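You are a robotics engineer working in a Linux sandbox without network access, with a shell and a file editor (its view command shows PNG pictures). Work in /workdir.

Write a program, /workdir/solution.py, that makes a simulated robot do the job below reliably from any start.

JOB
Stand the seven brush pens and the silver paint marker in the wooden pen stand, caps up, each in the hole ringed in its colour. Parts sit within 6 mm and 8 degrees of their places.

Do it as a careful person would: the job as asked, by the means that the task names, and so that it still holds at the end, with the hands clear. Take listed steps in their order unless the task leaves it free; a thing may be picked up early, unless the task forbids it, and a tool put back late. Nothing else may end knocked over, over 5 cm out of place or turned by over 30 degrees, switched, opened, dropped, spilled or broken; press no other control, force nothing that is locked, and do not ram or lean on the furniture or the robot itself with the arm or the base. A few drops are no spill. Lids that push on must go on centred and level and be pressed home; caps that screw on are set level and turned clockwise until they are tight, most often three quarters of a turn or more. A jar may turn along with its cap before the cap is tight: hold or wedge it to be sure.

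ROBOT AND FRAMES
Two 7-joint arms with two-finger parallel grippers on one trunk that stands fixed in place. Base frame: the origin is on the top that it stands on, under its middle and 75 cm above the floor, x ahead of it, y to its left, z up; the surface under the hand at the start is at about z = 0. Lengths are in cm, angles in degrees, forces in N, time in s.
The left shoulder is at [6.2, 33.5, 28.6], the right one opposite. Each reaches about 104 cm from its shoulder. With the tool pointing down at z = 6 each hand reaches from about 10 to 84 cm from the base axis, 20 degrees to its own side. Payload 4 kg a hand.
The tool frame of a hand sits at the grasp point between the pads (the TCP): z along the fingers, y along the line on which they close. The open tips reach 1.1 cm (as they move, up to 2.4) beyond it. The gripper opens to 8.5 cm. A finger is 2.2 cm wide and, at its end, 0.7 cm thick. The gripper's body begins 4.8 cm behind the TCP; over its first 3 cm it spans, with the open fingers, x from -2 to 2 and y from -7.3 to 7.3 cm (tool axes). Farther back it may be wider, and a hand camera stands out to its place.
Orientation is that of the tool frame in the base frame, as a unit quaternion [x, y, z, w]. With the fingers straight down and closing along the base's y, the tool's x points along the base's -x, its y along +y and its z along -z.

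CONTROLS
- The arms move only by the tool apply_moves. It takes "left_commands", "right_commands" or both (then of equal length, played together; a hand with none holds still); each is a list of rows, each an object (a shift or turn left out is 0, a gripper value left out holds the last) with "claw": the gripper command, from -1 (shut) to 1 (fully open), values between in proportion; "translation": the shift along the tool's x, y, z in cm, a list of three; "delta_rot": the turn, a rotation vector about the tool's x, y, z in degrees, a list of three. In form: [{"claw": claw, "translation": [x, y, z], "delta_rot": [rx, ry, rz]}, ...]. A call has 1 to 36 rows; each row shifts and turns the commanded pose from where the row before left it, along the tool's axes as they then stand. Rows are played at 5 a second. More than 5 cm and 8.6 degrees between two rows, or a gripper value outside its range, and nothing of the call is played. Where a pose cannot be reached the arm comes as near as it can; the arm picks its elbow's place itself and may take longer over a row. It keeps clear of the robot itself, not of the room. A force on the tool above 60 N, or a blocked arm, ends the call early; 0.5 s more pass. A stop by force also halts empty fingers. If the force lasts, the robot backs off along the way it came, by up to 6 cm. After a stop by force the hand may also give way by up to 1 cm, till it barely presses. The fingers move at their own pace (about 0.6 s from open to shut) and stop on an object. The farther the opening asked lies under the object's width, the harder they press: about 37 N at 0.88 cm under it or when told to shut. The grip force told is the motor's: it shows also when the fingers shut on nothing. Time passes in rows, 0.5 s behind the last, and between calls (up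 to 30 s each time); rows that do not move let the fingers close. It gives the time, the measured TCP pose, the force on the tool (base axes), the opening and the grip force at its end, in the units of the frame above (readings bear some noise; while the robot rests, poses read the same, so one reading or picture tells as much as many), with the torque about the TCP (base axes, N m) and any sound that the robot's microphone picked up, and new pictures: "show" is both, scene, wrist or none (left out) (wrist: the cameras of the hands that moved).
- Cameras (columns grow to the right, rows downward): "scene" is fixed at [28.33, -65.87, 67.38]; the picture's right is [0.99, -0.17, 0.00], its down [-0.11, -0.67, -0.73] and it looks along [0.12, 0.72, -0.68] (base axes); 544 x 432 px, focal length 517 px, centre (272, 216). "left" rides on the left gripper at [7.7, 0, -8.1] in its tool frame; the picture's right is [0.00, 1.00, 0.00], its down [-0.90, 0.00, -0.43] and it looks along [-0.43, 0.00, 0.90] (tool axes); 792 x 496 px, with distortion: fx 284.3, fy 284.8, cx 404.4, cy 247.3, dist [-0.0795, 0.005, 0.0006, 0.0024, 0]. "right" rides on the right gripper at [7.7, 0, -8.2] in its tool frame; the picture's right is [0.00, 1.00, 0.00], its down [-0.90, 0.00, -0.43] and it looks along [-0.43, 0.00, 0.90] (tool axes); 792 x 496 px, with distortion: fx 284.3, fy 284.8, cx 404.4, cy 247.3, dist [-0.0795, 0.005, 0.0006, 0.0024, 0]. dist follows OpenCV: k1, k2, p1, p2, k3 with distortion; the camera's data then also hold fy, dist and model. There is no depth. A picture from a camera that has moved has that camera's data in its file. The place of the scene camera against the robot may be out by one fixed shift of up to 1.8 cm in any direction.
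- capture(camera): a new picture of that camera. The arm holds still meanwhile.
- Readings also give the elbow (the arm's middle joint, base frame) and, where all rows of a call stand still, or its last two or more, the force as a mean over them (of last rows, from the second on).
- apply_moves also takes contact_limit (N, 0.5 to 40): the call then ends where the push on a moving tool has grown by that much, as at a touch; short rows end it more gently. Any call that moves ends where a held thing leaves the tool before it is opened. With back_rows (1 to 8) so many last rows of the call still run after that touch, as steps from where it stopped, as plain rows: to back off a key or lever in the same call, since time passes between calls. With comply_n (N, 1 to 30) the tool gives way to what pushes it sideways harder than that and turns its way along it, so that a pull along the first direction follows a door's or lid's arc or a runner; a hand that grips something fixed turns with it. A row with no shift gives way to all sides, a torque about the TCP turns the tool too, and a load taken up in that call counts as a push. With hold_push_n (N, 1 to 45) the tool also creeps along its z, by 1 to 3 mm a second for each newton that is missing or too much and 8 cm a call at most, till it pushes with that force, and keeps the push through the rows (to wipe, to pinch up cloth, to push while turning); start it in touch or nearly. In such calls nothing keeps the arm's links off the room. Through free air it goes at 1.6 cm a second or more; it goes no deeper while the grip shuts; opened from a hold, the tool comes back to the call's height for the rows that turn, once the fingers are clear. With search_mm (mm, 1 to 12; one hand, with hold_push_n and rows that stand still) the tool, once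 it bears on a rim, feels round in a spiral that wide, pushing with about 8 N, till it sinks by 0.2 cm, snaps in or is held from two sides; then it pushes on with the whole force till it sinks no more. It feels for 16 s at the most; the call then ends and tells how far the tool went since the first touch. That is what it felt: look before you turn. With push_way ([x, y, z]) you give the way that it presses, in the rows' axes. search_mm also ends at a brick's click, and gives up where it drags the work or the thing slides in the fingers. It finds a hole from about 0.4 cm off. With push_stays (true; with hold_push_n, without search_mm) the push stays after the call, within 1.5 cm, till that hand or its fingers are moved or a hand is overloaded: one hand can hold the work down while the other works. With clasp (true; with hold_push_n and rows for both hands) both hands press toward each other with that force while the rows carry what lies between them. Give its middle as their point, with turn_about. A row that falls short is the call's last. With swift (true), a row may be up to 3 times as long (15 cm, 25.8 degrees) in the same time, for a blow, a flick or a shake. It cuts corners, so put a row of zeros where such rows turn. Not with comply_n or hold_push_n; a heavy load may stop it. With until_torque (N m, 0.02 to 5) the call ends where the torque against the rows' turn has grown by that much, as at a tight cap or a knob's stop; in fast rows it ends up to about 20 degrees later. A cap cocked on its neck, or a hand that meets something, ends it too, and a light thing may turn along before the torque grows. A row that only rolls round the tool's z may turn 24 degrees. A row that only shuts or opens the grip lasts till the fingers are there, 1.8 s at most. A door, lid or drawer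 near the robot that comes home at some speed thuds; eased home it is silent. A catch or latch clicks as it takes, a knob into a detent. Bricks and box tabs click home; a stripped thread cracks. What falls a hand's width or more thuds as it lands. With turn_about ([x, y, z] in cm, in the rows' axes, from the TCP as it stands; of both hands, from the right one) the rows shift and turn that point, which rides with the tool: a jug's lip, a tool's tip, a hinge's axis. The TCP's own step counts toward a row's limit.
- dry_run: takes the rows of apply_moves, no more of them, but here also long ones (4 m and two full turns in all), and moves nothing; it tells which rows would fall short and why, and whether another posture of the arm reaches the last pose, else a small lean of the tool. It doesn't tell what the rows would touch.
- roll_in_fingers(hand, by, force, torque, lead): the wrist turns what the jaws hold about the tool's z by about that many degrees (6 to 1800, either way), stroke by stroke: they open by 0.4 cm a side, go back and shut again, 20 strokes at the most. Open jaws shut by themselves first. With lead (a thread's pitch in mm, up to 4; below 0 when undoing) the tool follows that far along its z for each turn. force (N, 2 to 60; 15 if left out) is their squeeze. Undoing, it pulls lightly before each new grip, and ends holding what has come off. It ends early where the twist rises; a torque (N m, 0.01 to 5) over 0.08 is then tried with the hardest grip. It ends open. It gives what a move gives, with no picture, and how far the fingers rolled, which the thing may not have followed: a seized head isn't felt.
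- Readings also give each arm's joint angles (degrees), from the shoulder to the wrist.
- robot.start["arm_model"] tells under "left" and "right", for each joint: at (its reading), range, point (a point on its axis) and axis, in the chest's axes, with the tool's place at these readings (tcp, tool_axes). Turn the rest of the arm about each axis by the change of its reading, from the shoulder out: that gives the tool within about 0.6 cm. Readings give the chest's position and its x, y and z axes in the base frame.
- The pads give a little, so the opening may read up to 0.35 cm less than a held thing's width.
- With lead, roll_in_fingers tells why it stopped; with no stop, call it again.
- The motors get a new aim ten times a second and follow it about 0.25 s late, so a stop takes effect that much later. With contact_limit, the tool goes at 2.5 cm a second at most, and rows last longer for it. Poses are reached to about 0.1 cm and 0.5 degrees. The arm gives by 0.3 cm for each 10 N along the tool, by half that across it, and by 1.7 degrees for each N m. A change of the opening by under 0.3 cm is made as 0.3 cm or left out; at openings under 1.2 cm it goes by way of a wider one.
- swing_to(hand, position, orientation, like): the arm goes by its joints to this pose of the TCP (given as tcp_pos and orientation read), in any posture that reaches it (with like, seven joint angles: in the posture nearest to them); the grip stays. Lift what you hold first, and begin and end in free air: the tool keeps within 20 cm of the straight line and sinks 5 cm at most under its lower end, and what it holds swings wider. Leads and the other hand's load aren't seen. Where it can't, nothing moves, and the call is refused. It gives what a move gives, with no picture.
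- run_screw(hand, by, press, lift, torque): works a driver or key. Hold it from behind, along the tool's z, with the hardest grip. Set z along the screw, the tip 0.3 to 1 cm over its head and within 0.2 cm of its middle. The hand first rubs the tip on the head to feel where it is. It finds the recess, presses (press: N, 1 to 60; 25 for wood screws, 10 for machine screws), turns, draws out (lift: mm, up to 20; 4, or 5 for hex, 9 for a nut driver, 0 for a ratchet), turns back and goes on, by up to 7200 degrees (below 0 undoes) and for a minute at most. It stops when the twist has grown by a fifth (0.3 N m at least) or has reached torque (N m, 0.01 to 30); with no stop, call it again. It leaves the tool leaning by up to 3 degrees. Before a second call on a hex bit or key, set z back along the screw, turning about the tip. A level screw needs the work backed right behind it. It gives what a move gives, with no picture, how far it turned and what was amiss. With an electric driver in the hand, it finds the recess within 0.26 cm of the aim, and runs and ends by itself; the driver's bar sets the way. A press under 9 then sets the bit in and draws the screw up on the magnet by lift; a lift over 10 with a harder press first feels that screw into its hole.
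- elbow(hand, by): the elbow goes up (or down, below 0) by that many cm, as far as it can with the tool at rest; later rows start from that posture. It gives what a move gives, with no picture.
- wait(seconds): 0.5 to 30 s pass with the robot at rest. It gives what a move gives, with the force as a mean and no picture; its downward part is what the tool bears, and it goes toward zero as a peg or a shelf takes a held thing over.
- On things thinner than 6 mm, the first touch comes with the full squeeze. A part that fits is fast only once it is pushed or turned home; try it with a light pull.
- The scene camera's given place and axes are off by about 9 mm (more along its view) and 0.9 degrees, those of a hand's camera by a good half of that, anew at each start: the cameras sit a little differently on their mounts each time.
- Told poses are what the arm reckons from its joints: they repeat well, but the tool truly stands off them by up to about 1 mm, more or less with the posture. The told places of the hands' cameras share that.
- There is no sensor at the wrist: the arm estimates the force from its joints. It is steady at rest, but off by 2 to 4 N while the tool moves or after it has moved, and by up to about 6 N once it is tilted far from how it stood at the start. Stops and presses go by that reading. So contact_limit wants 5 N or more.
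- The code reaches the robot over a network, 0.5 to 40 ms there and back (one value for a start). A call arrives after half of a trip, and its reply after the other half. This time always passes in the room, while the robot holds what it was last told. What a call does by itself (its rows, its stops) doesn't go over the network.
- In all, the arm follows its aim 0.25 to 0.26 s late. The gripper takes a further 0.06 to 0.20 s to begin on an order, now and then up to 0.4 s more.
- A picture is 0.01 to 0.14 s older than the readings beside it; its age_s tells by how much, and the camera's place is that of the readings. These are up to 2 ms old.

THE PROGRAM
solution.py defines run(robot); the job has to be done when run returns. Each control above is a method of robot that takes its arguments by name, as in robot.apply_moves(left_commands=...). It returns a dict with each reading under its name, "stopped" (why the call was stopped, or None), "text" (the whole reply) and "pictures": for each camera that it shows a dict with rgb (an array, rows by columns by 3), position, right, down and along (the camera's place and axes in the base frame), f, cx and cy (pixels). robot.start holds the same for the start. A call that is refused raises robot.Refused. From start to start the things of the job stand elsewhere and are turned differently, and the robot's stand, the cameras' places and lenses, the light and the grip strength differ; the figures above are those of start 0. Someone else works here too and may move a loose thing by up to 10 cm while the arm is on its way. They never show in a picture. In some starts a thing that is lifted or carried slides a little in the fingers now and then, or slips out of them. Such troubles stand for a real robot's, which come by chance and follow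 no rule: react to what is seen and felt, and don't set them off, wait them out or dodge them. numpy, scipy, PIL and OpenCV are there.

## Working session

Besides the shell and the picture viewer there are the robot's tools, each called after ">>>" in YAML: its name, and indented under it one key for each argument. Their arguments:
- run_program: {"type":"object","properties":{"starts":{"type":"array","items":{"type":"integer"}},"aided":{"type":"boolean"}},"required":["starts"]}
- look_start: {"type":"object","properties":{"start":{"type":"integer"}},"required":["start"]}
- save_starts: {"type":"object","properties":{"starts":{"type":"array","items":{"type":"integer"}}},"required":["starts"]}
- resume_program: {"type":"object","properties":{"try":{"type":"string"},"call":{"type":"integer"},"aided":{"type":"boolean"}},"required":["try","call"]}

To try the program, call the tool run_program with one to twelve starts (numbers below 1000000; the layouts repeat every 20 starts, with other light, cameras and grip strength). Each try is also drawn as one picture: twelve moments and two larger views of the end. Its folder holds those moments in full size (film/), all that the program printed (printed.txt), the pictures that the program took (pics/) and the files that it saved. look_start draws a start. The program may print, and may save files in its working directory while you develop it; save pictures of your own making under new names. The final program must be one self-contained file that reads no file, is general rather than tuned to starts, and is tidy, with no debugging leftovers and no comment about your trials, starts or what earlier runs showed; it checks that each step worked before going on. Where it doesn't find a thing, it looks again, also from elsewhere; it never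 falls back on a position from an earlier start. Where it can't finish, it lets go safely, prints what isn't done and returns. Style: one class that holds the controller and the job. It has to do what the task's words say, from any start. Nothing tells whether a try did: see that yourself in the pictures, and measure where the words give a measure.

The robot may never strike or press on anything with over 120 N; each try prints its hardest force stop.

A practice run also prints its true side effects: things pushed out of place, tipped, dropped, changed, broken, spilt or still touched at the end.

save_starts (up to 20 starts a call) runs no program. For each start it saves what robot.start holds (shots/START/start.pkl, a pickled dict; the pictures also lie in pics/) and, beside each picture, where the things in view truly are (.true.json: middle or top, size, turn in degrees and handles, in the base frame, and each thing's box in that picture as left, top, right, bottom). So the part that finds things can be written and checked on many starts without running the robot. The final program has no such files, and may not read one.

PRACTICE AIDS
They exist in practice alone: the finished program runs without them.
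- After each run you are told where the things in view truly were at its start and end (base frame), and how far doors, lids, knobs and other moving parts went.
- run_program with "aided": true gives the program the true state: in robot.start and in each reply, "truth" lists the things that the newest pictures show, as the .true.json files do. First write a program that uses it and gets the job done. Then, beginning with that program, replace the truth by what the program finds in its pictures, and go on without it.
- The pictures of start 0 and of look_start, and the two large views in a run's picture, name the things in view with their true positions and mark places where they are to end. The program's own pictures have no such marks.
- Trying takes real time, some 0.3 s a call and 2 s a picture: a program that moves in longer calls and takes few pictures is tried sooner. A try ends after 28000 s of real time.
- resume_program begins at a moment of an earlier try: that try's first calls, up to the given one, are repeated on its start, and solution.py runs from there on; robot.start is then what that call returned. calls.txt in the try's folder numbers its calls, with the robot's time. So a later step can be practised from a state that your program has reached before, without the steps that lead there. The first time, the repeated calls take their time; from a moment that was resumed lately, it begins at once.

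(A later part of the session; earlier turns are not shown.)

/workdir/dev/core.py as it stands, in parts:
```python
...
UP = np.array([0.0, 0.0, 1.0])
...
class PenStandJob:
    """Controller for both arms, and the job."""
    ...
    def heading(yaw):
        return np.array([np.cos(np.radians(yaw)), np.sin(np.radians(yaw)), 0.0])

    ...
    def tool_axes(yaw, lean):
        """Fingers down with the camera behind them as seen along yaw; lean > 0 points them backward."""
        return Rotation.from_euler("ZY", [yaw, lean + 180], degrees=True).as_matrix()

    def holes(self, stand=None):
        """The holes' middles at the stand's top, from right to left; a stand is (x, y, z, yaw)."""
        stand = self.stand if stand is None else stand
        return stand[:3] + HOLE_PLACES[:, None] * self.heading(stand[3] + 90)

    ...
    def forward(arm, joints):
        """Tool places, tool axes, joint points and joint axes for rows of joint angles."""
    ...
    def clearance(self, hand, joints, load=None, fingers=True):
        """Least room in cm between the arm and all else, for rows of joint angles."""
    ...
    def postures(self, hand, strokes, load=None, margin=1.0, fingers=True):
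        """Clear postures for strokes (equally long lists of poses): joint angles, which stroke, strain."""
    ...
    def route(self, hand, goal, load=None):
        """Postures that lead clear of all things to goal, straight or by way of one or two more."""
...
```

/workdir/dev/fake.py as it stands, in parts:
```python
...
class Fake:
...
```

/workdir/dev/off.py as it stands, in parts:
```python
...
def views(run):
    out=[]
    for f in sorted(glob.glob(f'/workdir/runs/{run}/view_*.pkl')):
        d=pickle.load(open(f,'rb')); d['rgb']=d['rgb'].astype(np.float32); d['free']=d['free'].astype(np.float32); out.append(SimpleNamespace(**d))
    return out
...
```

```bash
cd /workdir; ls; ls dev runs; cat dev/core.py
```

```text
dev
mont.py
pics
runs
shots
solution.py
start0
dev:
base.py
cam.py
core.py
fake.py
kin.py
off.py
rings.py
t1.py
t2.py

runs:
002_start4
003_start0
004_start0
005_start0
005_start11
005_start3
005_start4
006_start0
x003
"""Stands the seven brush pens and the paint marker, caps up, in their holes of the pen stand."""
from itertools import product
from types import SimpleNamespace

import cv2
import numpy as np
from scipy import ndimage
from scipy.optimize import least_squares, linear_sum_assignment
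from scipy.spatial.transform import Rotation

HANDS = ("left", "right")
UP = np.array([0.0, 0.0, 1.0])
HOLE_PITCH = 4.0
HOLE_PLACES = (np.arange(8) - 3.5) * HOLE_PITCH
STAND_TOP = 4.2
RING_RADIUS = 1.3
PEN_HEIGHT = 15.2
TRAVEL_WIDTH = 2.2

# Balls (x, y, z, radius) in the tool frame that cover the hand; the first four are the fingers.
HAND_BALLS = np.array(
    [(0, y, 1.2, 1.3) for y in (-1.3, 1.3)] + [(0, y, -0.7, 1.5) for y in (-1.5, 1.5)]
    + [(0, side * y, z, 1.7) for side in (-1, 1) for y, z in ((3.1, -3), (4.2, -5), (5.2, -7))]
    + [(0, 0, -3.6, 2.6), (0, 0, -7, 3.2), (0, 0, -11.5, 4.2), (0, 0, -15.5, 4.2), (0, 0, -20, 4.3),
       (0, 0, -25, 4.8), (-4.2, 0, -9.4, 2.3), (-4.2, 0, -11.2, 2.3), (8.3, 0, -10.2, 2.4)]
    + [(5.8, y, -15.6, 3.0) for y in (-2.6, 0, 2.6)])
# Boxes (low corner, high corner) to keep out of: the robot's mast, in the base frame, and the desk's
# furnishings, in the stand's frame (x away from the robot, y along the stand to the left).
MAST_BOXES = np.array([[(-8, -5, 0), (11.5, 5, 14)], [(-25, -3, 0), (6, 3, 120)]], float)
DESK_BOXES = np.array([
    [(-2.3, -16.5, 0), (2.3, 16.5, STAND_TOP)],  # the stand
    [(4, -36, 0), (20, 0, 3.5)],  # paint dishes
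    [(1, 21.5, 0), (20, 60, 10)],  # pen pot
    [(-5, 35, 0), (20, 70, 7)],  # timer
    [(2, -90, 0), (20, -35, 22)],  # glass and bottle
    [(-24, 45, 28), (20, 90, 47)],  # lamp
    [(17, -200, 0), (60, 200, 200)],  # wall
], float)


class PenStandJob:
    """Controller for both arms, and the job."""

    class Trouble(Exception):
        """A step didn't work as planned."""

    def __init__(self, robot):
        self.robot = robot
        self.state = dict(robot.start)
        self.arms = {hand: self.arm_model(hand) for hand in HANDS}
        self.mount = {hand: np.zeros(6) for hand in HANDS}
        self.stand = None
        self.filled = set()
        self.random = np.random.default_rng(0)

    # ------------------------------------------------------------------ geometry

    @staticmethod
    def heading(yaw):
        return np.array([np.cos(np.radians(yaw)), np.sin(np.radians(yaw)), 0.0])

    @staticmethod
    def tool_axes(yaw, lean):
        """Fingers down with the camera behind them as seen along yaw; lean > 0 points them backward."""
        return Rotation.from_euler("ZY", [yaw, lean + 180], degrees=True).as_matrix()

    def holes(self, stand=None):
        """The holes' middles at the stand's top, from right to left; a stand is (x, y, z, yaw)."""
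        stand = self.stand if stand is None else stand
        return stand[:3] + HOLE_PLACES[:, None] * self.heading(stand[3] + 90)

    # ------------------------------------------------------------------ kinematics and clearance

    def arm_model(self, hand):
        """The arm's joint axes and tool in the base frame, with all joints at zero."""
        model = self.state["arm_model"][hand]
        chest, origin = np.array(self.state["chest axes"]), np.array(self.state["chest position"])
        axes = np.array(model["axis"]) @ chest
        arm = SimpleNamespace(
            points=np.array(model["point"]) @ chest + origin,
            axes=axes / np.linalg.norm(axes, axis=1, keepdims=True),
            tcp=np.array(model["tcp"]) @ chest + origin,
            tool=Rotation.from_matrix((np.array(model["tool_axes"]) @ chest).T).as_matrix(),
            limits=np.array(model["range"]))
        arm.tcp, arm.tool, arm.points, arm.axes = (
            part[0] for part in self.forward(arm, -np.array(model["at"])))
        return arm

    @staticmethod
    def forward(arm, joints):
        """Tool places, tool axes, joint points and joint axes for rows of joint angles."""
        joints = np.radians(np.atleast_2d(joints))
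        turn, shift = np.tile(np.eye(3), (len(joints), 1, 1)), np.zeros((len(joints), 3))
        points, axes = [], []
        for angles, point, axis in zip(joints.T, arm.points, arm.axes):
            points.append(turn @ point + shift)
            axes.append(turn @ axis)
            turn = turn @ Rotation.from_rotvec(angles[:, None] * axis).as_matrix()
            shift = points[-1] - turn @ point
        return turn @ arm.tcp + shift, turn @ arm.tool, np.stack(points, 1), np.stack(axes, 1)

    def inverse(self, arm, places, axes, swivels, flips):
        """Elbow-up joint angles for rows of tool poses, third joints and wrist branches, and which are good."""
        shoulder, elbow, wrist = arm.points[[1, 3, 5]]
        goal = places + axes @ (arm.tool.T @ (wrist - arm.tcp))
        upper, fore = np.linalg.norm(elbow - shoulder), np.linalg.norm(wrist - elbow)
        x, y, z = (goal - shoulder).T
        span = np.clip(np.sqrt(x * x + y * y + z * z), upper - fore + 1, upper + fore - 0.1)
        joints = np.zeros((len(goal), 7))
        joints[:, 0] = np.arctan2(y, x) * np.sign(arm.axes[0, 2])
        joints[:, 1] = np.arctan2(np.hypot(x, y), z) - np.arccos(
            (upper ** 2 + span ** 2 - fore ** 2) / (2 * upper * span))
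        joints[:, 3] = np.pi - np.arccos((upper ** 2 + fore ** 2 - span ** 2) / (2 * upper * fore))
        joints = np.degrees(joints)
        joints[:, 2] = swivels
        free = [0, 1, 3]
        for _ in range(10):
            _, tool, points, spins = self.forward(arm, joints)
            miss = goal - points[:, 5]
            slope = np.cross(spins[:, free], points[:, 5:6] - points[:, free])
            step = np.linalg.solve(slope @ slope.swapaxes(1, 2) + np.eye(3), slope @ miss[..., None])
            joints[:, free] += np.degrees(step[..., 0]).clip(-20, 20)
        rest = Rotation.from_matrix(arm.tool @ tool.swapaxes(1, 2) @ axes @ arm.tool.T)
        angles = rest.as_euler("ZYZ", degrees=True)
        angles = np.where(flips[:, None], angles * (1, -1, 1) + (180, 0, 180), angles)
        joints[:, 4:] = angles * np.sign([arm.axes[4, 2], arm.axes[5, 1], arm.axes[6, 2]])
        joints = (joints + 180) % 360 - 180
        within = np.all((joints > arm.limits[:, 0] + 6) & (joints < arm.limits[:, 1] - 6), axis=1)
        return joints, within & (np.linalg.norm(miss, axis=1) < 0.05)

    def arm_balls(self, hand, joints, load=None):
        """Middles and radii of balls that cover the hand, its load and the arm, for rows of joint angles."""
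        place, axes, points, _ = self.forward(self.arms[hand], joints)
        balls = HAND_BALLS if load is None else np.vstack([HAND_BALLS, load])
        middles = [place[:, None] + balls[:, :3] @ axes.swapaxes(1, 2)]
        radii = [balls[:, 3]]
        for start, end, sizes in ((5, 3, [6.8, 5.5, 5, 5, 5.5]), (3, 1, [8, 6, 6, 6, 6, 7])):
            share = np.arange(len(sizes))[:, None] / len(sizes)
            middles.append(points[:, [start]] + share * (points[:, [end]] - points[:, [start]]))
            radii.append(sizes)
        return np.concatenate(middles, 1), np.concatenate(radii)

    @staticmethod
    def box_distance(points, boxes):
        outside = np.maximum(boxes[:, 0] - points[..., None, :], points[..., None, :] - boxes[:, 1])
        return (np.linalg.norm(outside.clip(0), axis=-1) + outside.max(-1).clip(None, 0)).min(-1)

    def clearance(self, hand, joints, load=None, fingers=True):
        """Least room in cm between the arm and all else, for rows of joint angles."""
        middles, radii = self.arm_balls(hand, joints, load)
        if not fingers:
            middles, radii = middles[:, 4:], radii[4:]
        room = np.minimum(middles[..., 2] - 1.3, self.box_distance(middles, MAST_BOXES) - 1)
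        if self.stand is not None:
            frame = np.array([self.heading(self.stand[3]), self.heading(self.stand[3] + 90), UP])
            pens = [[(-0.7, HOLE_PLACES[i] - 0.7, 0), (0.7, HOLE_PLACES[i] + 0.7, PEN_HEIGHT)]
                    for i in self.filled]
            boxes = np.concatenate([DESK_BOXES, np.reshape(pens, (-1, 2, 3))])
            room = np.minimum(room, self.box_distance((middles - self.stand[:3] * (1, 1, 0)) @ frame.T, boxes))
        other = HANDS[1 - HANDS.index(hand)]
        others, other_radii = self.arm_balls(other, self.joints(other))
        apart = np.sqrt(np.abs((middles ** 2).sum(-1)[..., None] + (others[0] ** 2).sum(-1)
                               - 2 * middles @ others[0].T))
        room = np.minimum(room, (apart - other_radii).min(-1) - 2)
        for name, count in ((other, None), (hand, -7)):
            column = self.arms[name].points[0]
            box = np.array([[(*(column[:2] - 5), 0), (*(column[:2] + 5), 33)]])
            room[:, :count] = np.minimum(room[:, :count], self.box_distance(middles[:, :count], box) - 2)
        return (room - radii).min(1)

    def postures(self, hand, strokes, load=None, margin=1.0, fingers=True):
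        """Clear postures for strokes (equally long lists of poses): joint angles, which stroke, strain."""
        which, swivels, flips = np.array(list(product(range(len(strokes)), range(-45, 46, 15), (0, 1)))).T
        stages, good = [], True
        for poses in zip(*strokes):
            places, axes = (np.array(part, float)[which] for part in zip(*poses))
            joints, reached = self.inverse(self.arms[hand], places, axes, swivels, flips > 0)
            good = good & reached & (self.clearance(hand, joints, load, fingers) > margin)
            stages.append(joints)
        joints = np.stack(stages, 1)
        good &= np.ptp(joints, axis=1).max(1) < 45
        size = np.abs(joints[good])
        near_limit = (size - (150, 90, 60, 122, 140, 92, 140)).clip(0) @ (3, 5, 3, 10, 5, 5, 5)
        near_line = ((12, 25, 25) - size[..., [1, 3, 5]]).clip(0) @ (3, 8, 6)
        return joints[good], which[good], (near_limit + near_line + 0.6 * size[..., 2]).max(1)

    @staticmethod
    def effort(start, end):
        step = np.abs(end - start)
        return 0.5 * step.max(-1) + 0.2 * step.sum(-1)

    def route(self, hand, goal, load=None):
        """Postures that lead clear of all things to goal, straight or by way of one or two more."""
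        start, arm = self.joints(hand), self.arms[hand]
        share = np.linspace(0, 1, 25)
        ends = self.clearance(hand, np.array([start, goal]), load)
        need = np.minimum(2.5, np.minimum(ends[0] + 8 * share, ends[1] + 8 * share[::-1]) - 0.4)
        for stops, spread in [(0, 0)] + list(product((1, 2), (10, 20, 35, 55))):
            line = np.linspace(start, goal, stops + 2)
            ways = np.tile(line, (60 if stops else 1, 1, 1))
            ways[:, 1:-1] += self.random.normal(0, spread, (len(ways), stops, 7))
            ways[:, 1:-1] = ways[:, 1:-1].clip(arm.limits[:, 0] + 8, arm.limits[:, 1] - 8)
            for way in ways[np.argsort(self.effort(ways[:, :-1], ways[:, 1:]).sum(1))]:
                fine = np.linspace(0, 1, 24 * (stops + 1) + 1)
                path = np.stack([np.interp(fine, np.linspace(0, 1, len(way)), part) for part in way.T], 1)
                if np.all(self.clearance(hand, path, load) > np.interp(fine, share, need)):
                    yield way[1:]

    # ------------------------------------------------------------------ motion

    def pose(self, hand):
        return (np.array(self.state[f"{hand}_tcp_pos"], float),
                Rotation.from_quat(self.state[f"{hand}_orientation"]).as_matrix())

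    def joints(self, hand):
        return np.array(self.state[f"{hand}_joint angles"], float)

    def swing(self, hand, goal, load=None):
        """Takes the arm by its joints to a posture."""
        for _ in range(4):
            way = next(self.route(hand, goal, load), None)
            if way is None:
                break
            try:
                for joints in way:
                    place, axes, _, _ = self.forward(self.arms[hand], joints)
                    self.state.update(self.robot.swing_to(
                        hand=hand, position=place[0].tolist(), like=joints.tolist(),
                        orientation=Rotation.from_matrix(axes[0]).as_quat().tolist()))
                    if self.state["stopped"]:
                        raise self.Trouble(f"the {hand} arm was stopped: {self.state['stopped']}")
                return
            except self.robot.Refused:
                continue
        raise self.Trouble(f"no clear way for the {hand} arm")

    def swing_to_any(self, hand, poses, load=None, margin=2.0):
        """Takes the tool to the handiest of some poses."""
        joints, _, strain = self.postures(hand, [[pose] for pose in poses], load, margin)
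        if not len(joints):
            raise self.Trouble(f"no clear posture for the {hand} arm")
        joints = joints[:, 0]
        self.swing(hand, joints[np.argmin(strain + self.effort(self.joints(hand), joints))], load)

    def move(self, hand, place, axes=None, step=2.5, **options):
        """Takes the tool in a straight line to a pose; tells whether it was stopped on the way."""
        start, start_axes = self.pose(hand)
        turn = Rotation.from_matrix(start_axes.T @ (start_axes if axes is None else axes)).as_rotvec()
        count = int(np.clip(np.ceil(max(np.linalg.norm(place - start) / step,
                                        np.degrees(np.linalg.norm(turn)) / 5)), 1, 36))
        rows = [{"translation": Rotation.from_rotvec(-turn * i / count).apply(
                     start_axes.T @ (place - start) / count).tolist(),
                 "delta_rot": (np.degrees(turn) / count).tolist()} for i in range(count)]
        self.state.update(self.robot.apply_moves(**{f"{hand}_commands": rows}, **options))
        return bool(self.state["stopped"])

    def grip(self, hand, width):
        """Drives the fingers to an opening in cm and tells the opening that they reach."""
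        self.state.update(self.robot.apply_moves(**{f"{hand}_commands": [{"claw": width / 4.26 - 1}]}))
        return self.state[f"{hand}_width"]

    def park(self, hand):
        """Takes an arm high up to its own side."""
        side = 1 if hand == "left" else -1
        self.swing_to_any(hand, [((20, 29 * side, 42), self.tool_axes(yaw, 0)) for yaw in (-45, 0, 45)])

    # ------------------------------------------------------------------ pictures

    def view_of(self, hand, picture):
        """A hand camera's picture with its lens, its told pose and the part that the hand doesn't hide."""
        view = SimpleNamespace(
            hand=hand, rgb=np.asarray(picture["rgb"], np.float32), tool=self.pose(hand),
            place=np.array(picture["position"], float),
            axes=np.array([picture["right"], picture["down"], picture["along"]], float).T,
            focus=np.array([picture["f"], picture.get("fy", picture["f"])]),
            middle=np.array([picture["cx"], picture["cy"]]),
            dist=np.array(picture.get("dist", np.zeros(5)), float))
        half = self.state[f"{hand}_width"] / 2
        outline = [(1.6, half + 1.5, 2.9), (2.2, half + 3.6, -1.5), (2.2, 7.8, -6.3), (-2, 7.8, -6.3)]
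        corners = np.array([(x, side * y, z) for x, y, z in outline for side in (-1, 1)])
        pixels = self.project(view, view.tool[0] + corners @ view.tool[1].T)[0]
        view.free = np.ones(view.rgb.shape[:2], np.float32)
        cv2.fillConvexPoly(view.free, cv2.convexHull(pixels.astype(np.int32)), 0)
        return view

    def look(self, hand):
        return self.view_of(hand, self.robot.capture(camera=hand)["pictures"][hand])

    def camera(self, view, mount=None):
        """The camera's place and axes, corrected by how it sits on its mount."""
        mount = self.mount[view.hand] if mount is None else mount
        return (view.place + view.axes @ mount[:3],
                view.axes @ Rotation.from_rotvec(mount[3:], degrees=True).as_matrix())

    def project(self, view, points, mount=None):
        """Pixels of points, and whether these lie within the lens's field."""
        place, axes = self.camera(view, mount)
        local = (points - place) @ axes
        x, y = np.moveaxis(local[..., :2] / local[..., 2:].clip(0.1), -1, 0).clip(-2, 2)
        k1, k2, p1, p2, k3 = view.dist
        r2 = x * x + y * y
        gain = 1 + r2 * (k1 + r2 * (k2 + r2 * k3))
        bent = np.stack([x * gain + 2 * p1 * x * y + p2 * (r2 + 2 * x * x),
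                         y * gain + p1 * (r2 + 2 * y * y) + 2 * p2 * x * y], -1)
        return bent * view.focus + view.middle, (r2 < 3.9) & (local[..., 2] > 0.1)

    def sample(self, view, points):
        """Colours at a 2-D array of points, and where these can be seen."""
        pixels, within = self.project(view, points)
        pixels = pixels.astype(np.float32)
        return (cv2.remap(view.rgb, pixels, None, cv2.INTER_LINEAR),
                within & (cv2.remap(view.free, pixels, None, cv2.INTER_LINEAR) > 0.99))

    @staticmethod
    def grid(xs, ys, z):
        return np.stack([*np.meshgrid(xs, ys, indexing="ij"), np.full((len(xs), len(ys)), z)], -1)

    # ------------------------------------------------------------------ the stand

    def hole_map(self, view, points):
        """How much each point of a 1 mm grid is a dark spot with light wood all round."""
        colours, seen = self.sample(view, points)
        light = cv2.GaussianBlur(colours.mean(-1) * seen, (0, 0), 2).astype(np.float32)
        shifts = [np.round(17.5 * self.heading(yaw)[:2]).astype(int) for yaw in range(0, 360, 45)]
        around = np.min([np.roll(light, shift, (0, 1)) for shift in shifts], 0)
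        return seen * (around - light) / (around + light + 20)

    def spot_stand(self, view):
        """The row of eight holes as (score, stand); the score is 0 without one."""
        points = self.grid(np.arange(15, 75, 0.1), np.arange(-55, 55, 0.1), STAND_TOP)
        hole = self.hole_map(view, points)
        peaks = np.argwhere((hole == ndimage.maximum_filter(hole, 15)) & (hole > 0.2))
        hole = ndimage.maximum_filter(hole, 5)
        best = (0.0, None)
        for first, last in product(peaks, peaks):
            if last[1] > first[1] and abs(0.1 * np.linalg.norm(last - first) - 7 * HOLE_PITCH) < 2:
                score = np.sort(hole[tuple(np.linspace(first, last, 8).round().astype(int).T)])[:5].mean()
                if score > best[0]:
                    right, left = points[tuple(first)], points[tuple(last)]
                    yaw = np.degrees(np.arctan2(right[0] - left[0], left[1] - right[1]))
                    best = (score, np.append((right + left) / 2, yaw))
        return best

    def ring_middle(self, view, guess):
        """Fits a circle to the outer edge of the ring near guess; its middle, or None."""
        ways = np.array([self.heading(yaw) for yaw in range(0, 360, 8)])
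        radii = np.arange(0.85, 1.8, 0.025)
        middle = guess.copy()
        for reach in (0.35, 0.25, 0.2):
            colours, seen = self.sample(view, middle + ways[:, None] * radii[:, None])
            seen = seen.all(1)
            if seen.sum() < 25:
                return None
            ring, wood = (np.median(colours[seen][:, np.abs(radii - r) < 0.06], (0, 1)) for r in (1.03, 1.65))
            if np.linalg.norm(ring - wood) < 12:
                return None
            share = (colours - wood) @ (ring - wood) / ((ring - wood) @ (ring - wood))
            drop = -ndimage.gaussian_filter1d(share, 2.0, axis=1, order=1)
            drop = drop.clip(0) * (np.abs(radii - RING_RADIUS) < reach)
            weight = (drop - 0.5 * drop.max(1, keepdims=True)).clip(1e-9)
            edge = weight @ radii / weight.sum(1)
            good = seen & (np.abs(drop.sum(1) - 1) < 0.5)
            if good.sum() < 20:
                return None
            fit = least_squares(lambda p: ways[good, :2] @ p[:2] + p[2] - edge[good], [0, 0, RING_RADIUS],
                                loss="soft_l1", f_scale=0.02)
            middle[:2] += fit.x[:2]
        round_enough = (np.abs(fit.fun) < 0.06).sum() >= 22 and abs(fit.x[2] - RING_RADIUS) < 0.15
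        return middle if round_enough else None

    def ring_pixels(self, view, search=False):
        """Numbers and pixels of the rings that can be made out; with search they may be 1.7 cm off."""
        middles = {}
        for number, guess in enumerate(self.holes()):
            if search:
                steps = np.arange(-35, 36) / 10
                points = self.grid(guess[0] + steps, guess[1] + steps, guess[2])
                hole = self.hole_map(view, points)[18:-18, 18:-18]
                guess = points[18:-18, 18:-18][np.unravel_index(hole.argmax(), hole.shape)]
            middle = self.ring_middle(view, guess)
            if middle is not None:
                middles[number] = middle
        return list(middles), self.project(view, np.reshape(list(middles.values()), (-1, 3)))[0]

    def fit_mount(self, hand, views, sights):
        """Fits the camera's mount and the stand to the rings' pixels; tells the miss in pixels."""
        def misses(guess):
            holes = self.holes(guess[6:])
            pixels = [self.project(view, holes[numbers], guess[:6])[0] - seen
                      for view, (numbers, seen) in zip(views, sights)]
            return np.concatenate([0.3 * guess[:6], [guess[8] - STAND_TOP], np.concatenate(pixels).ravel()])

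        fit = least_squares(misses, np.append(self.mount[hand], self.stand), loss="soft_l1", f_scale=0.5)
        self.mount[hand], self.stand = fit.x[:6], fit.x[6:]
        return np.median(np.abs(fit.fun[7:]))

    def aimed_pose(self, target, distance, yaw, lean):
        """The tool pose from which the camera sees target, clear of the fingers, at a distance."""
        axes = self.tool_axes(yaw, lean)
        return target - axes @ (distance * np.array([-0.26, 0, 0.966]) + (7.7, 0, -8.1)), axes

    def calibrate(self, hand):
        """Looks at the stand from several sides to learn its place and how the camera sits."""
        side = 1 if hand == "left" else -1
        views, sights = [], []
        for distance, yaw, lean in ((24, 0, -5), (22, 35 * side, -10), (22, -35 * side, -10),
                                    (17, 0, -15), (20, 25 * side, -45)):
            self.swing_to_any(hand, [self.aimed_pose(self.stand[:3], distance, self.stand[3] + yaw + more, lean)
                                     for more in (-10, 0, 10)])
            views.append(self.look(hand))
            sights.append(self.ring_pixels(views[-1], search=True))
            self.fit_mount(hand, views, sights)
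        return self.fit_mount(hand, views, [self.ring_pixels(view) for view in views])
```

```bash
cd /workdir; cat dev/t2.py; cat dev/off.py dev/fake.py; cat runs/006_start0/printed.txt | tail -60; nproc; free -g
```

```text
import pickle
ORDER=['pink','navy','yellow','lime','orange','red','silver','sky blue']
def tname(c): return 'paint marker' if c=='silver' else c+' brush pen'
class Dev(PenStandJob):
    n=0; truth={}
    def look(self,hand,tag=''):
        rep=self.robot.capture(camera=hand)
        v=self.view_of(hand,rep['pictures'][hand])
        tr={t['name']:t for t in rep.get('truth',[])}; self.truth.update(tr); self.now=tr
        d=dict(vars(v)); d['rgb']=d['rgb'].astype(np.uint8); d['free']=d['free'].astype(np.uint8); d['joints']=self.joints(hand); d['width']=self.state[hand+'_width']
        d.update(truth=tr,tag=tag,mount=self.mount[hand],stand=self.stand,info=dict(getattr(self,'info',{})))
        pickle.dump(d,open(f'view_{self.n:03d}.pkl','wb')); self.n+=1
        return v
    def swing(self,hand,goal,load=None):
        t=self.state['time']; PenStandJob.swing(self,hand,goal,load)
        print('  swing',hand,goal.round(0),'dq',np.abs(self.joints(hand)-goal).max().round(1),self.pose(hand)[0],'dt',round(self.state['time']-t,1))
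    def move(self,hand,place,axes=None,**kw):
        r=PenStandJob.move(self,hand,place,axes,**kw)
        print('  move',np.round(place,2),'err',self.pose(hand)[0]-place,'F',self.state[hand+'_contact_force'],'w',self.state[hand+'_width'],'q',self.joints(hand).round(0),self.state['stopped'],'t',self.state['time'])
        return r
    def tell(self,c,hand):
        t=self.now.get(tname(c))
        if t:
            p,R=self.pose(hand); print('  TRUTH',c,t['centre'],t['yaw'],t['tilt'],t['foot_top_z'],'in tool',R.T@(np.array(t['centre'])-p))
        else: print('  TRUTH none')
    def one(self,c,hand,lean=25):
        i=ORDER.index(c); t=self.truth[tname(c)]; yaw=t['yaw']+90; half=6.3 if c=='silver' else 6.5
        tail=np.array(t['centre'])-half*self.heading(yaw); tail[2]=0
        a=np.radians(lean); zt=2.38*np.cos(a)+1.1*np.sin(a)+0.1; h=zt-0.58; s=8.3
        R=self.tool_axes(yaw,lean); G=tail+s*self.heading(yaw)+zt*UP
        J,_,S=self.postures(hand,[[(G+6*UP,R),(G,R)]],margin=0.3,fingers=False)
        hole=self.holes()[i]; heads=list(range(-45,46,15))
        def ins(hd,z): return (hole*(1,1,0)+(z+s)*UP-h*self.heading(hd),self.tool_axes(hd,lean-90))
        K,W,T=self.postures(hand,[[ins(hd,5.7),ins(hd,0.5)] for hd in heads],margin=0.3,fingers=False)
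        print(c,hand,len(J),len(K))
        cost=(S+0.5*self.effort(self.joints(hand),J[:,0]))[:,None]+(T+0.3*np.abs(np.array(heads)[W]))[None]+self.effort(J[:,None,0],K[None,:,0])
        u,v=np.unravel_index(cost.argmin(),cost.shape); hd=heads[W[v]]
        print('  cost',cost.min().round(),S[u].round(),T[v].round(),'heading',hd)
        self.info=dict(c=c,lean=lean,s=s,h=h)
        self.swing(hand,J[u,0]); self.look(hand,'pre'); self.tell(c,hand)
        t=self.truth[tname(c)]; yaw=t['yaw']+90
        tail=np.array(t['centre'])-half*self.heading(yaw); tail[2]=0
        R=self.tool_axes(yaw,lean); G=tail+s*self.heading(yaw)+zt*UP
        self.grip(hand,1.8)
        self.move(hand,G+1.6*UP,R)
        self.move(hand,G+0.3*UP,R,step=0.3,contact_limit=8)
        self.move(hand,G-0.4*UP,R,step=0.08,contact_limit=6)
        self.move(hand,self.pose(hand)[0]+0.15*UP,R); self.look(hand,'down')
        print('  grip',self.grip(hand,0.0),self.state[hand+'_grip_force']); self.look(hand,'shut'); self.tell(c,hand)
        self.move(hand,G+6*UP,R); self.look(hand,'lift'); self.tell(c,hand)
        load=np.array([(*(R.T@(self.heading(yaw)*(x-s)-h*UP)),0.9) for x in np.arange(0.6,14,1.6)])
        self.swing(hand,K[v,0],load); self.look(hand,'hover'); self.tell(c,hand)
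        if self.state[hand+'_width']<0.5:
            print('LOST'); self.grip(hand,2.2); return
        self.move(hand,*ins(hd,4.7)); self.look(hand,'near')
        self.move(hand,*ins(hd,3.0),step=0.15,contact_limit=6); self.look(hand,'in'); self.tell(c,hand)
        self.move(hand,*ins(hd,-0.3),step=0.2,contact_limit=7); self.look(hand,'bottom'); self.tell(c,hand)
        self.grip(hand,2.2); self.look(hand,'open'); self.tell(c,hand)
        self.move(hand,self.pose(hand)[0]-3.5*self.heading(hd)+4*UP); self.look(hand,'back'); self.tell(c,hand)
        self.filled.add(i)
def run(robot):
    np.set_printoptions(suppress=True,linewidth=200,precision=2)
    j=Dev(robot); j.truth={t['name']:t for t in robot.start['truth']}
    j.stand=max((j.spot_stand(j.view_of(h,robot.start['pictures'][h])) for h in HANDS),key=lambda a:a[0])[1]
    for h in HANDS: j.grip(h,2.2)
    j.park('right'); print(j.calibrate('left'),j.stand); j.park('left'); print(j.calibrate('right'),j.stand)
    for c in ('orange','lime','pink','navy','yellow'): j.one(c,'right')
    j.park('right')
    for c in ('sky blue','silver','red'): j.one(c,'left')
    j.park('left')
import sys,pickle,glob,numpy as np,cv2
sys.path[:0]=['/workdir/dev']
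from types import SimpleNamespace
import fake
np.set_printoptions(suppress=True,linewidth=200,precision=2)
def views(run):
    out=[]
    for f in sorted(glob.glob(f'/workdir/runs/{run}/view_*.pkl')):
        d=pickle.load(open(f,'rb')); d['rgb']=d['rgb'].astype(np.float32); d['free']=d['free'].astype(np.float32); out.append(SimpleNamespace(**d))
    return out
def save(f,rgb): cv2.imwrite('/workdir/pics/'+f,np.ascontiguousarray(np.clip(rgb,0,255).astype(np.uint8)[...,::-1]))
def tile(ims,cols):
    ims=list(ims)
    while len(ims)%cols: ims.append(np.zeros_like(ims[0]))
    return np.vstack([np.hstack(ims[i:i+cols]) for i in range(0,len(ims),cols)])
import pickle,numpy as np,sys,time
from scipy.spatial.transform import Rotation
class Fake:
    class Refused(Exception): pass
    def __init__(s,st): s.start=pickle.load(open(f'/workdir/shots/{st}/start.pkl','rb'))
    def swing_to(s,hand,position,orientation,like):
        return {hand+'_tcp_pos':position,hand+'_orientation':orientation,hand+'_joint angles':like,'stopped':None}
    def capture(s,camera): return s.start
  swing right [-17. -24. -15. 102.  -6. 101. 137.] dq 1.4 [ 19.96 -29.    42.  ] dt 3.4
  swing left [ 45.  34.   0.  81.   4.  61. 133.] dq 0.8 [45.15 -4.08 19.3 ] dt 2.1
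  swing left [ 49.  36.   0.  82.  11.  60. 101.] dq 1.9 [45.53 -4.2  17.37] dt 2.5
  swing left [ 27.  35. -30.  90.  27.  52. 139.] dq 1.1 [44.64 -3.88 17.39] dt 2.8
  swing left [ 38.  36. -15.  95.  28.  42. 122.] dq 2.5 [45.83 -4.26 13.14] dt 1.8
  swing left [ 65.  45. -15.  93.  59.  71.  43.] dq 0.3 [39.38 -6.64 13.92] dt 4.7
0.09164325183961353 [44.94 -4.08  4.16 -0.13]
  swing left [ 15. -23.   0. 103.  -0. 100. 120.] dq 1.8 [19.99 28.98 42.  ] dt 4.8
  swing right [ 38.  27.   0.  93.   4.  56. 140.] dq 2.7 [45.1  -3.99 19.33] dt 3.1
  swing right [ 42.  28.   0.  96.  12.  53. 106.] dq 1.9 [44.7  -4.35 17.58] dt 2.5
  swing right [  8.  32. -45. 100.  34.  51. 137.] dq 0.6 [44.67 -4.16 17.48] dt 2.9
  swing right [ 30.  30. -15. 106.  28.  35. 126.] dq 0.5 [45.91 -3.89 13.  ] dt 2.1
  swing right [ 72.  34.   0. 118.  68.  50.  38.] dq 0.3 [38.96 -2.49 13.87] dt 5.3
0.08787901128796705 [44.94 -4.03  4.25 -0.09]
orange right 8 21
  cost 300.0 132.0 9.0 heading -15
  swing right [ 39.  27.  15. 132.  95. -24. -55.] dq 3.0 [37.01 -6.38  8.71] dt 6.5
  TRUTH orange [37.6, -4.6, 0.6] 161.0 90 [0.0, 1.2] in tool [-1.71 -0.01  8.15]
  move [37.01 -6.3   4.32] err [ 0.03  0.06 -0.06] F [0.7, -0.2, 0.5] w 1.76 q [ 39.  35.  15. 134.  75. -26. -35.] None t 49.6
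  move [37.01 -6.3   3.02] err [ 0.01 -0.02 -0.01] F [-0.2, 1.0, 0.8] w 1.76 q [ 40.  38.  17. 135.  68. -29. -28.] None t 51.1
  move [37.01 -6.3   2.32] err [-0.02 -0.01  0.34] F [-2.0, -0.5, 0.6] w 1.76 q [ 40.  38.  16. 134.  69. -28. -29.] stopped in row 9 (right hand): the force on the tool changed by as much as was asked; the commanded pose now lies on the row's line, as far along as the tool got t 53.9
  move [36.99 -6.31  2.81] err [ 0.02 -0.02 -0.05] F [-0.6, -0.1, -0.7] w 1.76 q [ 40.  38.  16. 134.  69. -28. -29.] None t 54.6
  grip 1.04 36.8
  TRUTH orange [37.6, -4.6, 0.6] 161.0 90 [0.0, 1.2] in tool [ 0.65 -0.01  2.82]
  move [37.01 -6.3   8.72] err [ 0.04 -0.04 -0.05] F [-0.5, 0.8, -1.4] w 1.04 q [ 38.  27.  14. 132.  96. -23. -56.] None t 56.8
  TRUTH orange [37.6, -4.6, 6.4] 161.0 89 [5.7, 7.0] in tool [ 0.7  -0.04  2.83]
Traceback (most recent call last):
  File "solution.py", line 481, in run
    for c in ('orange','lime','pink','navy','yellow'): j.one(c,'right')
                                                       ~~~~~^^^^^^^^^^^
  File "solution.py", line 466, in one
    self.swing(hand,K[v,0],load); self.look(hand,'hover'); self.tell(c,hand)
    ~~~~~~~~~~^^^^^^^^^^^^^^^^^^
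  File "solution.py", line 429, in swing
    t=self.state['time']; PenStandJob.swing(self,hand,goal,load)
                          ~~~~~~~~~~~~~~~~~^^^^^^^^^^^^^^^^^^^^^
  File "solution.py", line 235, in swing
    raise self.Trouble(f"no clear way for the {hand} arm")
<run_path>.PenStandJob.Trouble: no clear way for the right arm
2
               total        used        free      shared  buff/cache   available
Mem:               3           0           3           0           0           3
Swap:              0           0           0
```

View /workdir/start0/pics/000_scene.png

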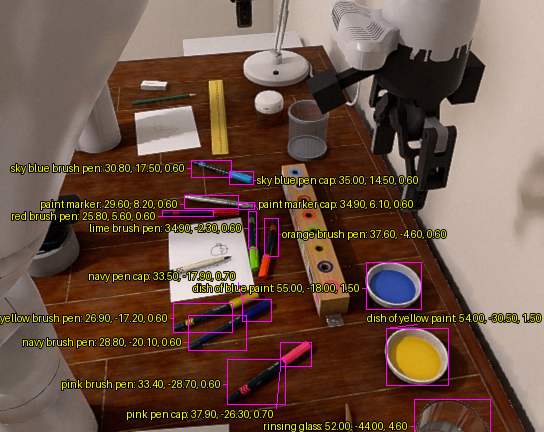

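View /workdir/start0/pics/000_left.png

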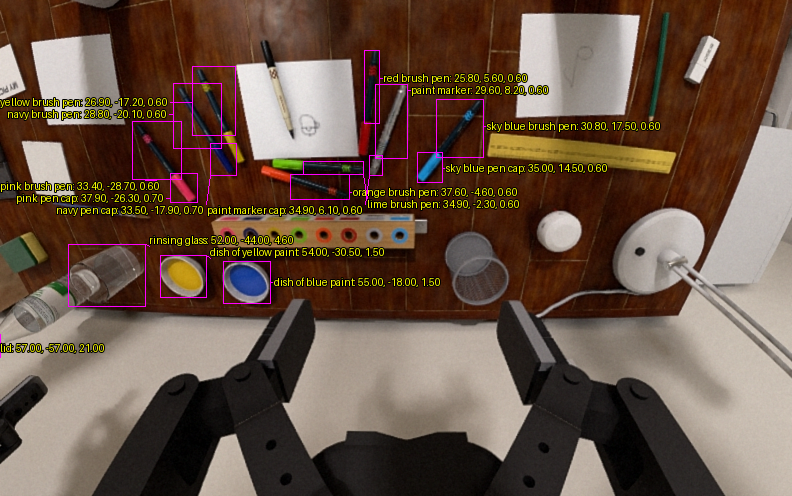

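```bash
cd /workdir; ls runs/006_start0 runs/006_start0/*/ | head -80; cat runs/006_start0/calls.txt | head -70; cat shots/0/pics/*left*.true.json | head -c 3000
```

```text
runs/006_start0:
calls.txt
film
film.png
pics
printed.txt
solution.py
view_000.pkl
view_001.pkl
view_002.pkl
view_003.pkl
view_004.pkl
view_005.pkl
view_006.pkl
view_007.pkl
view_008.pkl
view_009.pkl
view_010.pkl
view_011.pkl
view_012.pkl
view_013.pkl

runs/006_start0/film/:
00_0s.png
01_6s.png
02_14s.png
03_14s.png
04_20s.png
05_28s.png
06_33s.png
07_41s.png
08_47s.png
09_47s.png
10_54s.png
11_58s.png

runs/006_start0/pics/:
000_left.json
000_left.png
000_right.json
000_right.png
000_scene.json
000_scene.png
006_left.json
006_left.png
008_left.json
008_left.png
011_left.json
011_left.png
013_left.json
013_left.png
016_left.json
016_left.png
020_right.json
020_right.png
022_right.json
022_right.png
025_right.json
025_right.png
027_right.json
027_right.png
030_right.json
030_right.png
034_right.json
034_right.png
041_right.json
041_right.png
043_right.json
043_right.png
045_right.json
045_right.png
1 1.4 s apply_moves
2 2.8 s apply_moves
3 6.2 s swing_to
4 8.3 s swing_to
5 8.4 s capture
6 10.8 s swing_to
7 10.9 s capture
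8 13.6 s swing_to
9 13.7 s capture
10 15.4 s swing_to
11 15.4 s capture
12 20.1 s swing_to
13 20.2 s capture
14 24.9 s swing_to
15 28.0 s swing_to
16 28.1 s capture
17 30.5 s swing_to
18 30.5 s capture
19 33.4 s swing_to
20 33.4 s capture
21 35.5 s swing_to
22 35.6 s capture
23 40.8 s swing_to
24 40.9 s capture
25 44.0 s swing_to
26 47.3 s swing_to
27 47.3 s capture
28 48.6 s apply_moves
29 49.6 s apply_moves
30 51.1 s apply_moves
31 53.9 s apply_moves
32 54.6 s apply_moves
33 54.6 s capture
34 55.6 s apply_moves
35 55.6 s capture
36 56.8 s apply_moves
37 56.8 s capture
{"time_s": 0.0, "things": [{"name": "sky blue brush pen", "centre": [30.8, 17.5, 0.6], "size": [1.1, 1.1, 13.0], "yaw": -127.0, "tilt": 90, "foot_top_z": [0.0, 1.2], "box": [436, 99, 483, 157]}, {"name": "paint marker", "centre": [29.6, 8.2, 0.6], "size": [1.1, 1.1, 12.6], "yaw": -112.0, "tilt": 90, "foot_top_z": [0.0, 1.1], "box": [375, 84, 407, 158]}, {"name": "red brush pen", "centre": [25.8, 5.6, 0.6], "size": [1.1, 1.1, 13.0], "yaw": -99.0, "tilt": 90, "foot_top_z": [0.0, 1.2], "box": [364, 50, 379, 123]}, {"name": "orange brush pen", "centre": [37.6, -4.6, 0.6], "size": [1.1, 1.1, 13.0], "yaw": 161.0, "tilt": 90, "foot_top_z": [0.0, 1.2], "box": [290, 174, 349, 199]}, {"name": "lime brush pen", "centre": [34.9, -2.3, 0.6], "size": [1.1, 1.1, 13.0], "yaw": 175.0, "tilt": 90, "foot_top_z": [0.0, 1.2], "box": [303, 161, 363, 174]}, {"name": "yellow brush pen", "centre": [26.9, -17.2, 0.6], "size": [1.1, 1.1, 13.0], "yaw": -73.0, "tilt": 90, "foot_top_z": [0.0, 1.2], "box": [192, 66, 235, 135]}, {"name": "navy brush pen", "centre": [28.8, -20.1, 0.6], "size": [1.1, 1.1, 13.0], "yaw": -66.0, "tilt": 90, "foot_top_z": [0.0, 1.2], "box": [173, 83, 221, 148]}, {"name": "pink brush pen", "centre": [33.4, -28.7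, 0.6], "size": [1.1, 1.1, 13.0], "yaw": -62.0, "tilt": 90, "foot_top_z": [0.0, 1.2], "box": [132, 121, 181, 179]}, {"name": "dish of yellow paint", "centre": [54.0, -30.5, 1.5], "size": [8.5, 8.3, 3.0], "yaw": -90.0, "tilt": 0, "foot_top_z": [0.0, 3.0], "box": [160, 255, 206, 297]}, {"name": "pink pen cap", "centre": [37.9, -26.3, 0.7], "size": [1.3, 1.4, 4.7], "yaw": -62.0, "tilt": 90, "foot_top_z": [0.0, 1.4], "box": [170, 173, 197, 202]}, {"name": "dish of blue paint", "centre": [55.0, -18.0, 1.5], "size": [8.5, 8.3, 3.0], "yaw": -90.0, "tilt": 0, "foot_top_z": [0.0, 3.0], "box": [223, 261, 270, 303]}, {"name": "lid", "centre": [57.0, -57.0, 21.0], "size": [3.2, 3.2, 1.3], "yaw": -90.0, "tilt": 0, "foot_top_z": [20.4, 21.7], "box": [-24, 334, 0, 357]}, {"name": "rinsing glass", "centre": [52.0, -44.0, 4.6], "size": [8.0, 7.8, 9.2], "yaw": -90.0, "tilt": 0, "foot_top_z": [0.0, 9.2], "box": [68, 244, 145, 306]}, {"name": "sky blue pen cap", "centre": [35.0, 14.5, 0.6], "size": [1.4, 1.2, 4.7], "yaw": -127.0, "tilt": 90, "foot_top_z": [0.0, 1.3], "box": [417, 152, 442, 182]}, {"name": "paint marker cap", "centre": [34.9, 6.1, 0.6], "size": [1.3, 1.1, 2.8], "yaw": -112.0, "tilt": 90, "foot_top_z": [0.0, 1.1], "box": [369, 155, 382, 175]}, {"name": "navy pen cap", "centre": [33.5, -17.9, 0.7], "size": [1.3, 1.4, 4.7], "yaw": -66.0, "tilt": 90, "foot_top_z": [0.0, 1.4], "box": [210, 143, 236, 175]}]}
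```

```bash
cd /workdir; cat > dev/dbg1.py <<'E'
from off import *
from core import *
import time
V=views('006_start0'); v=V[-1]
j=PenStandJob(fake.Fake(0)); j.stand=v.stand
j.state['left_joint angles']=[15,-23,0,103,0,100,120]; j.state['right_joint angles']=v.joints
hand='right'; lean=25; s=8.3;a=np.radians(lean); zt=2.38*np.cos(a)+1.1*np.sin(a)+0.1; h=zt-0.58
yaw=251; R=j.tool_axes(yaw,lean)
load=np.array([(*(R.T@(j.heading(yaw)*(x-s)-h*UP)),0.9) for x in np.arange(0.6,14,1.6)])
hole=j.holes()[4]
def ins(hd,z): return (hole*(1,1,0)+(z+s)*UP-h*j.heading(hd),j.tool_axes(hd,lean-90))
K,W,T=j.postures(hand,[[ins(hd,5.7),ins(hd,0.5)] for hd in [-15]],margin=0.3,fingers=False)
print(K[:,0],T)
for k in K[:,0]:
    print('ends',j.clearance(hand,np.array([v.joints,k]),load))
    path=np.linspace(v.joints,k,13)
    print(j.clearance(hand,path,load))
    print(j.forward(j.arms[hand],path)[0][:,2])
    t=time.time(); w=next(j.route(hand,k,load),None); print(w,time.time()-t)
E
cd dev; python3 dbg1.py
```

```text
[[  45.99   58.8   -45.    114.76   94.83  101.32   17.14]
 [  45.99   58.8   -45.    114.76  -85.17 -101.32 -162.86]
 [  55.09   52.43  -30.    115.08   89.99   88.28   16.73]
 [  65.16   48.71  -15.    115.47   85.79   76.86   17.23]] [ 89.08 227.1   18.     9.  ]
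ends [2.94 1.19]
[ 2.94  1.26 -1.16 -2.99 -4.23 -4.92 -5.06 -4.68 -3.81 -2.47 -2.42 -1.39  1.19]
[ 8.66  6.41  4.78  3.74  3.23  3.23  3.68  4.55  5.81  7.41  9.33 11.53 13.99]
[[ 36.87 -17.92  15.13 137.    79.77  -9.33 -42.27]
 [ 45.99  58.8  -45.   114.76  94.83 101.32  17.14]] 0.42516040802001953
ends [2.94 1.21]
[2.94 4.67 6.1  5.37 6.36 7.69 8.4  7.89 6.21 4.21 5.99 3.84 1.21]
[ 8.66  9.97 12.33 15.36 18.57 21.37 23.26 23.89 23.16 21.26 18.64 15.98 14.01]
[[  45.99   58.8   -45.    114.76  -85.17 -101.32 -162.86]] 0.002446413040161133
ends [2.94 1.19]
[ 2.94  1.46 -0.21 -1.76 -2.85 -3.48 -3.65 -3.39 -2.69 -2.29 -2.48 -1.06  1.19]
[ 8.66  6.86  5.56  4.75  4.38  4.44  4.89  5.7   6.83  8.26  9.94 11.86 13.99]
[[ 29.64   7.81 -41.66 121.2   61.35  32.14 -35.8 ]
 [ 55.09  52.43 -30.   115.08  89.99  88.28  16.73]] 0.298267126083374
ends [2.94 1.19]
[ 2.94  1.39  0.38 -0.97 -1.97 -2.58 -2.79 -2.7  -2.39 -2.27 -2.46 -0.88  1.19]
[ 8.66  7.15  6.06  5.38  5.1   5.18  5.62  6.38  7.43  8.74 10.29 12.05 13.99]
[[ 38.45  21.29 -20.58 107.64  98.93  27.46  13.52]
 [ 65.16  48.71 -15.   115.47  85.79  76.86  17.23]] 0.279695987701416
```

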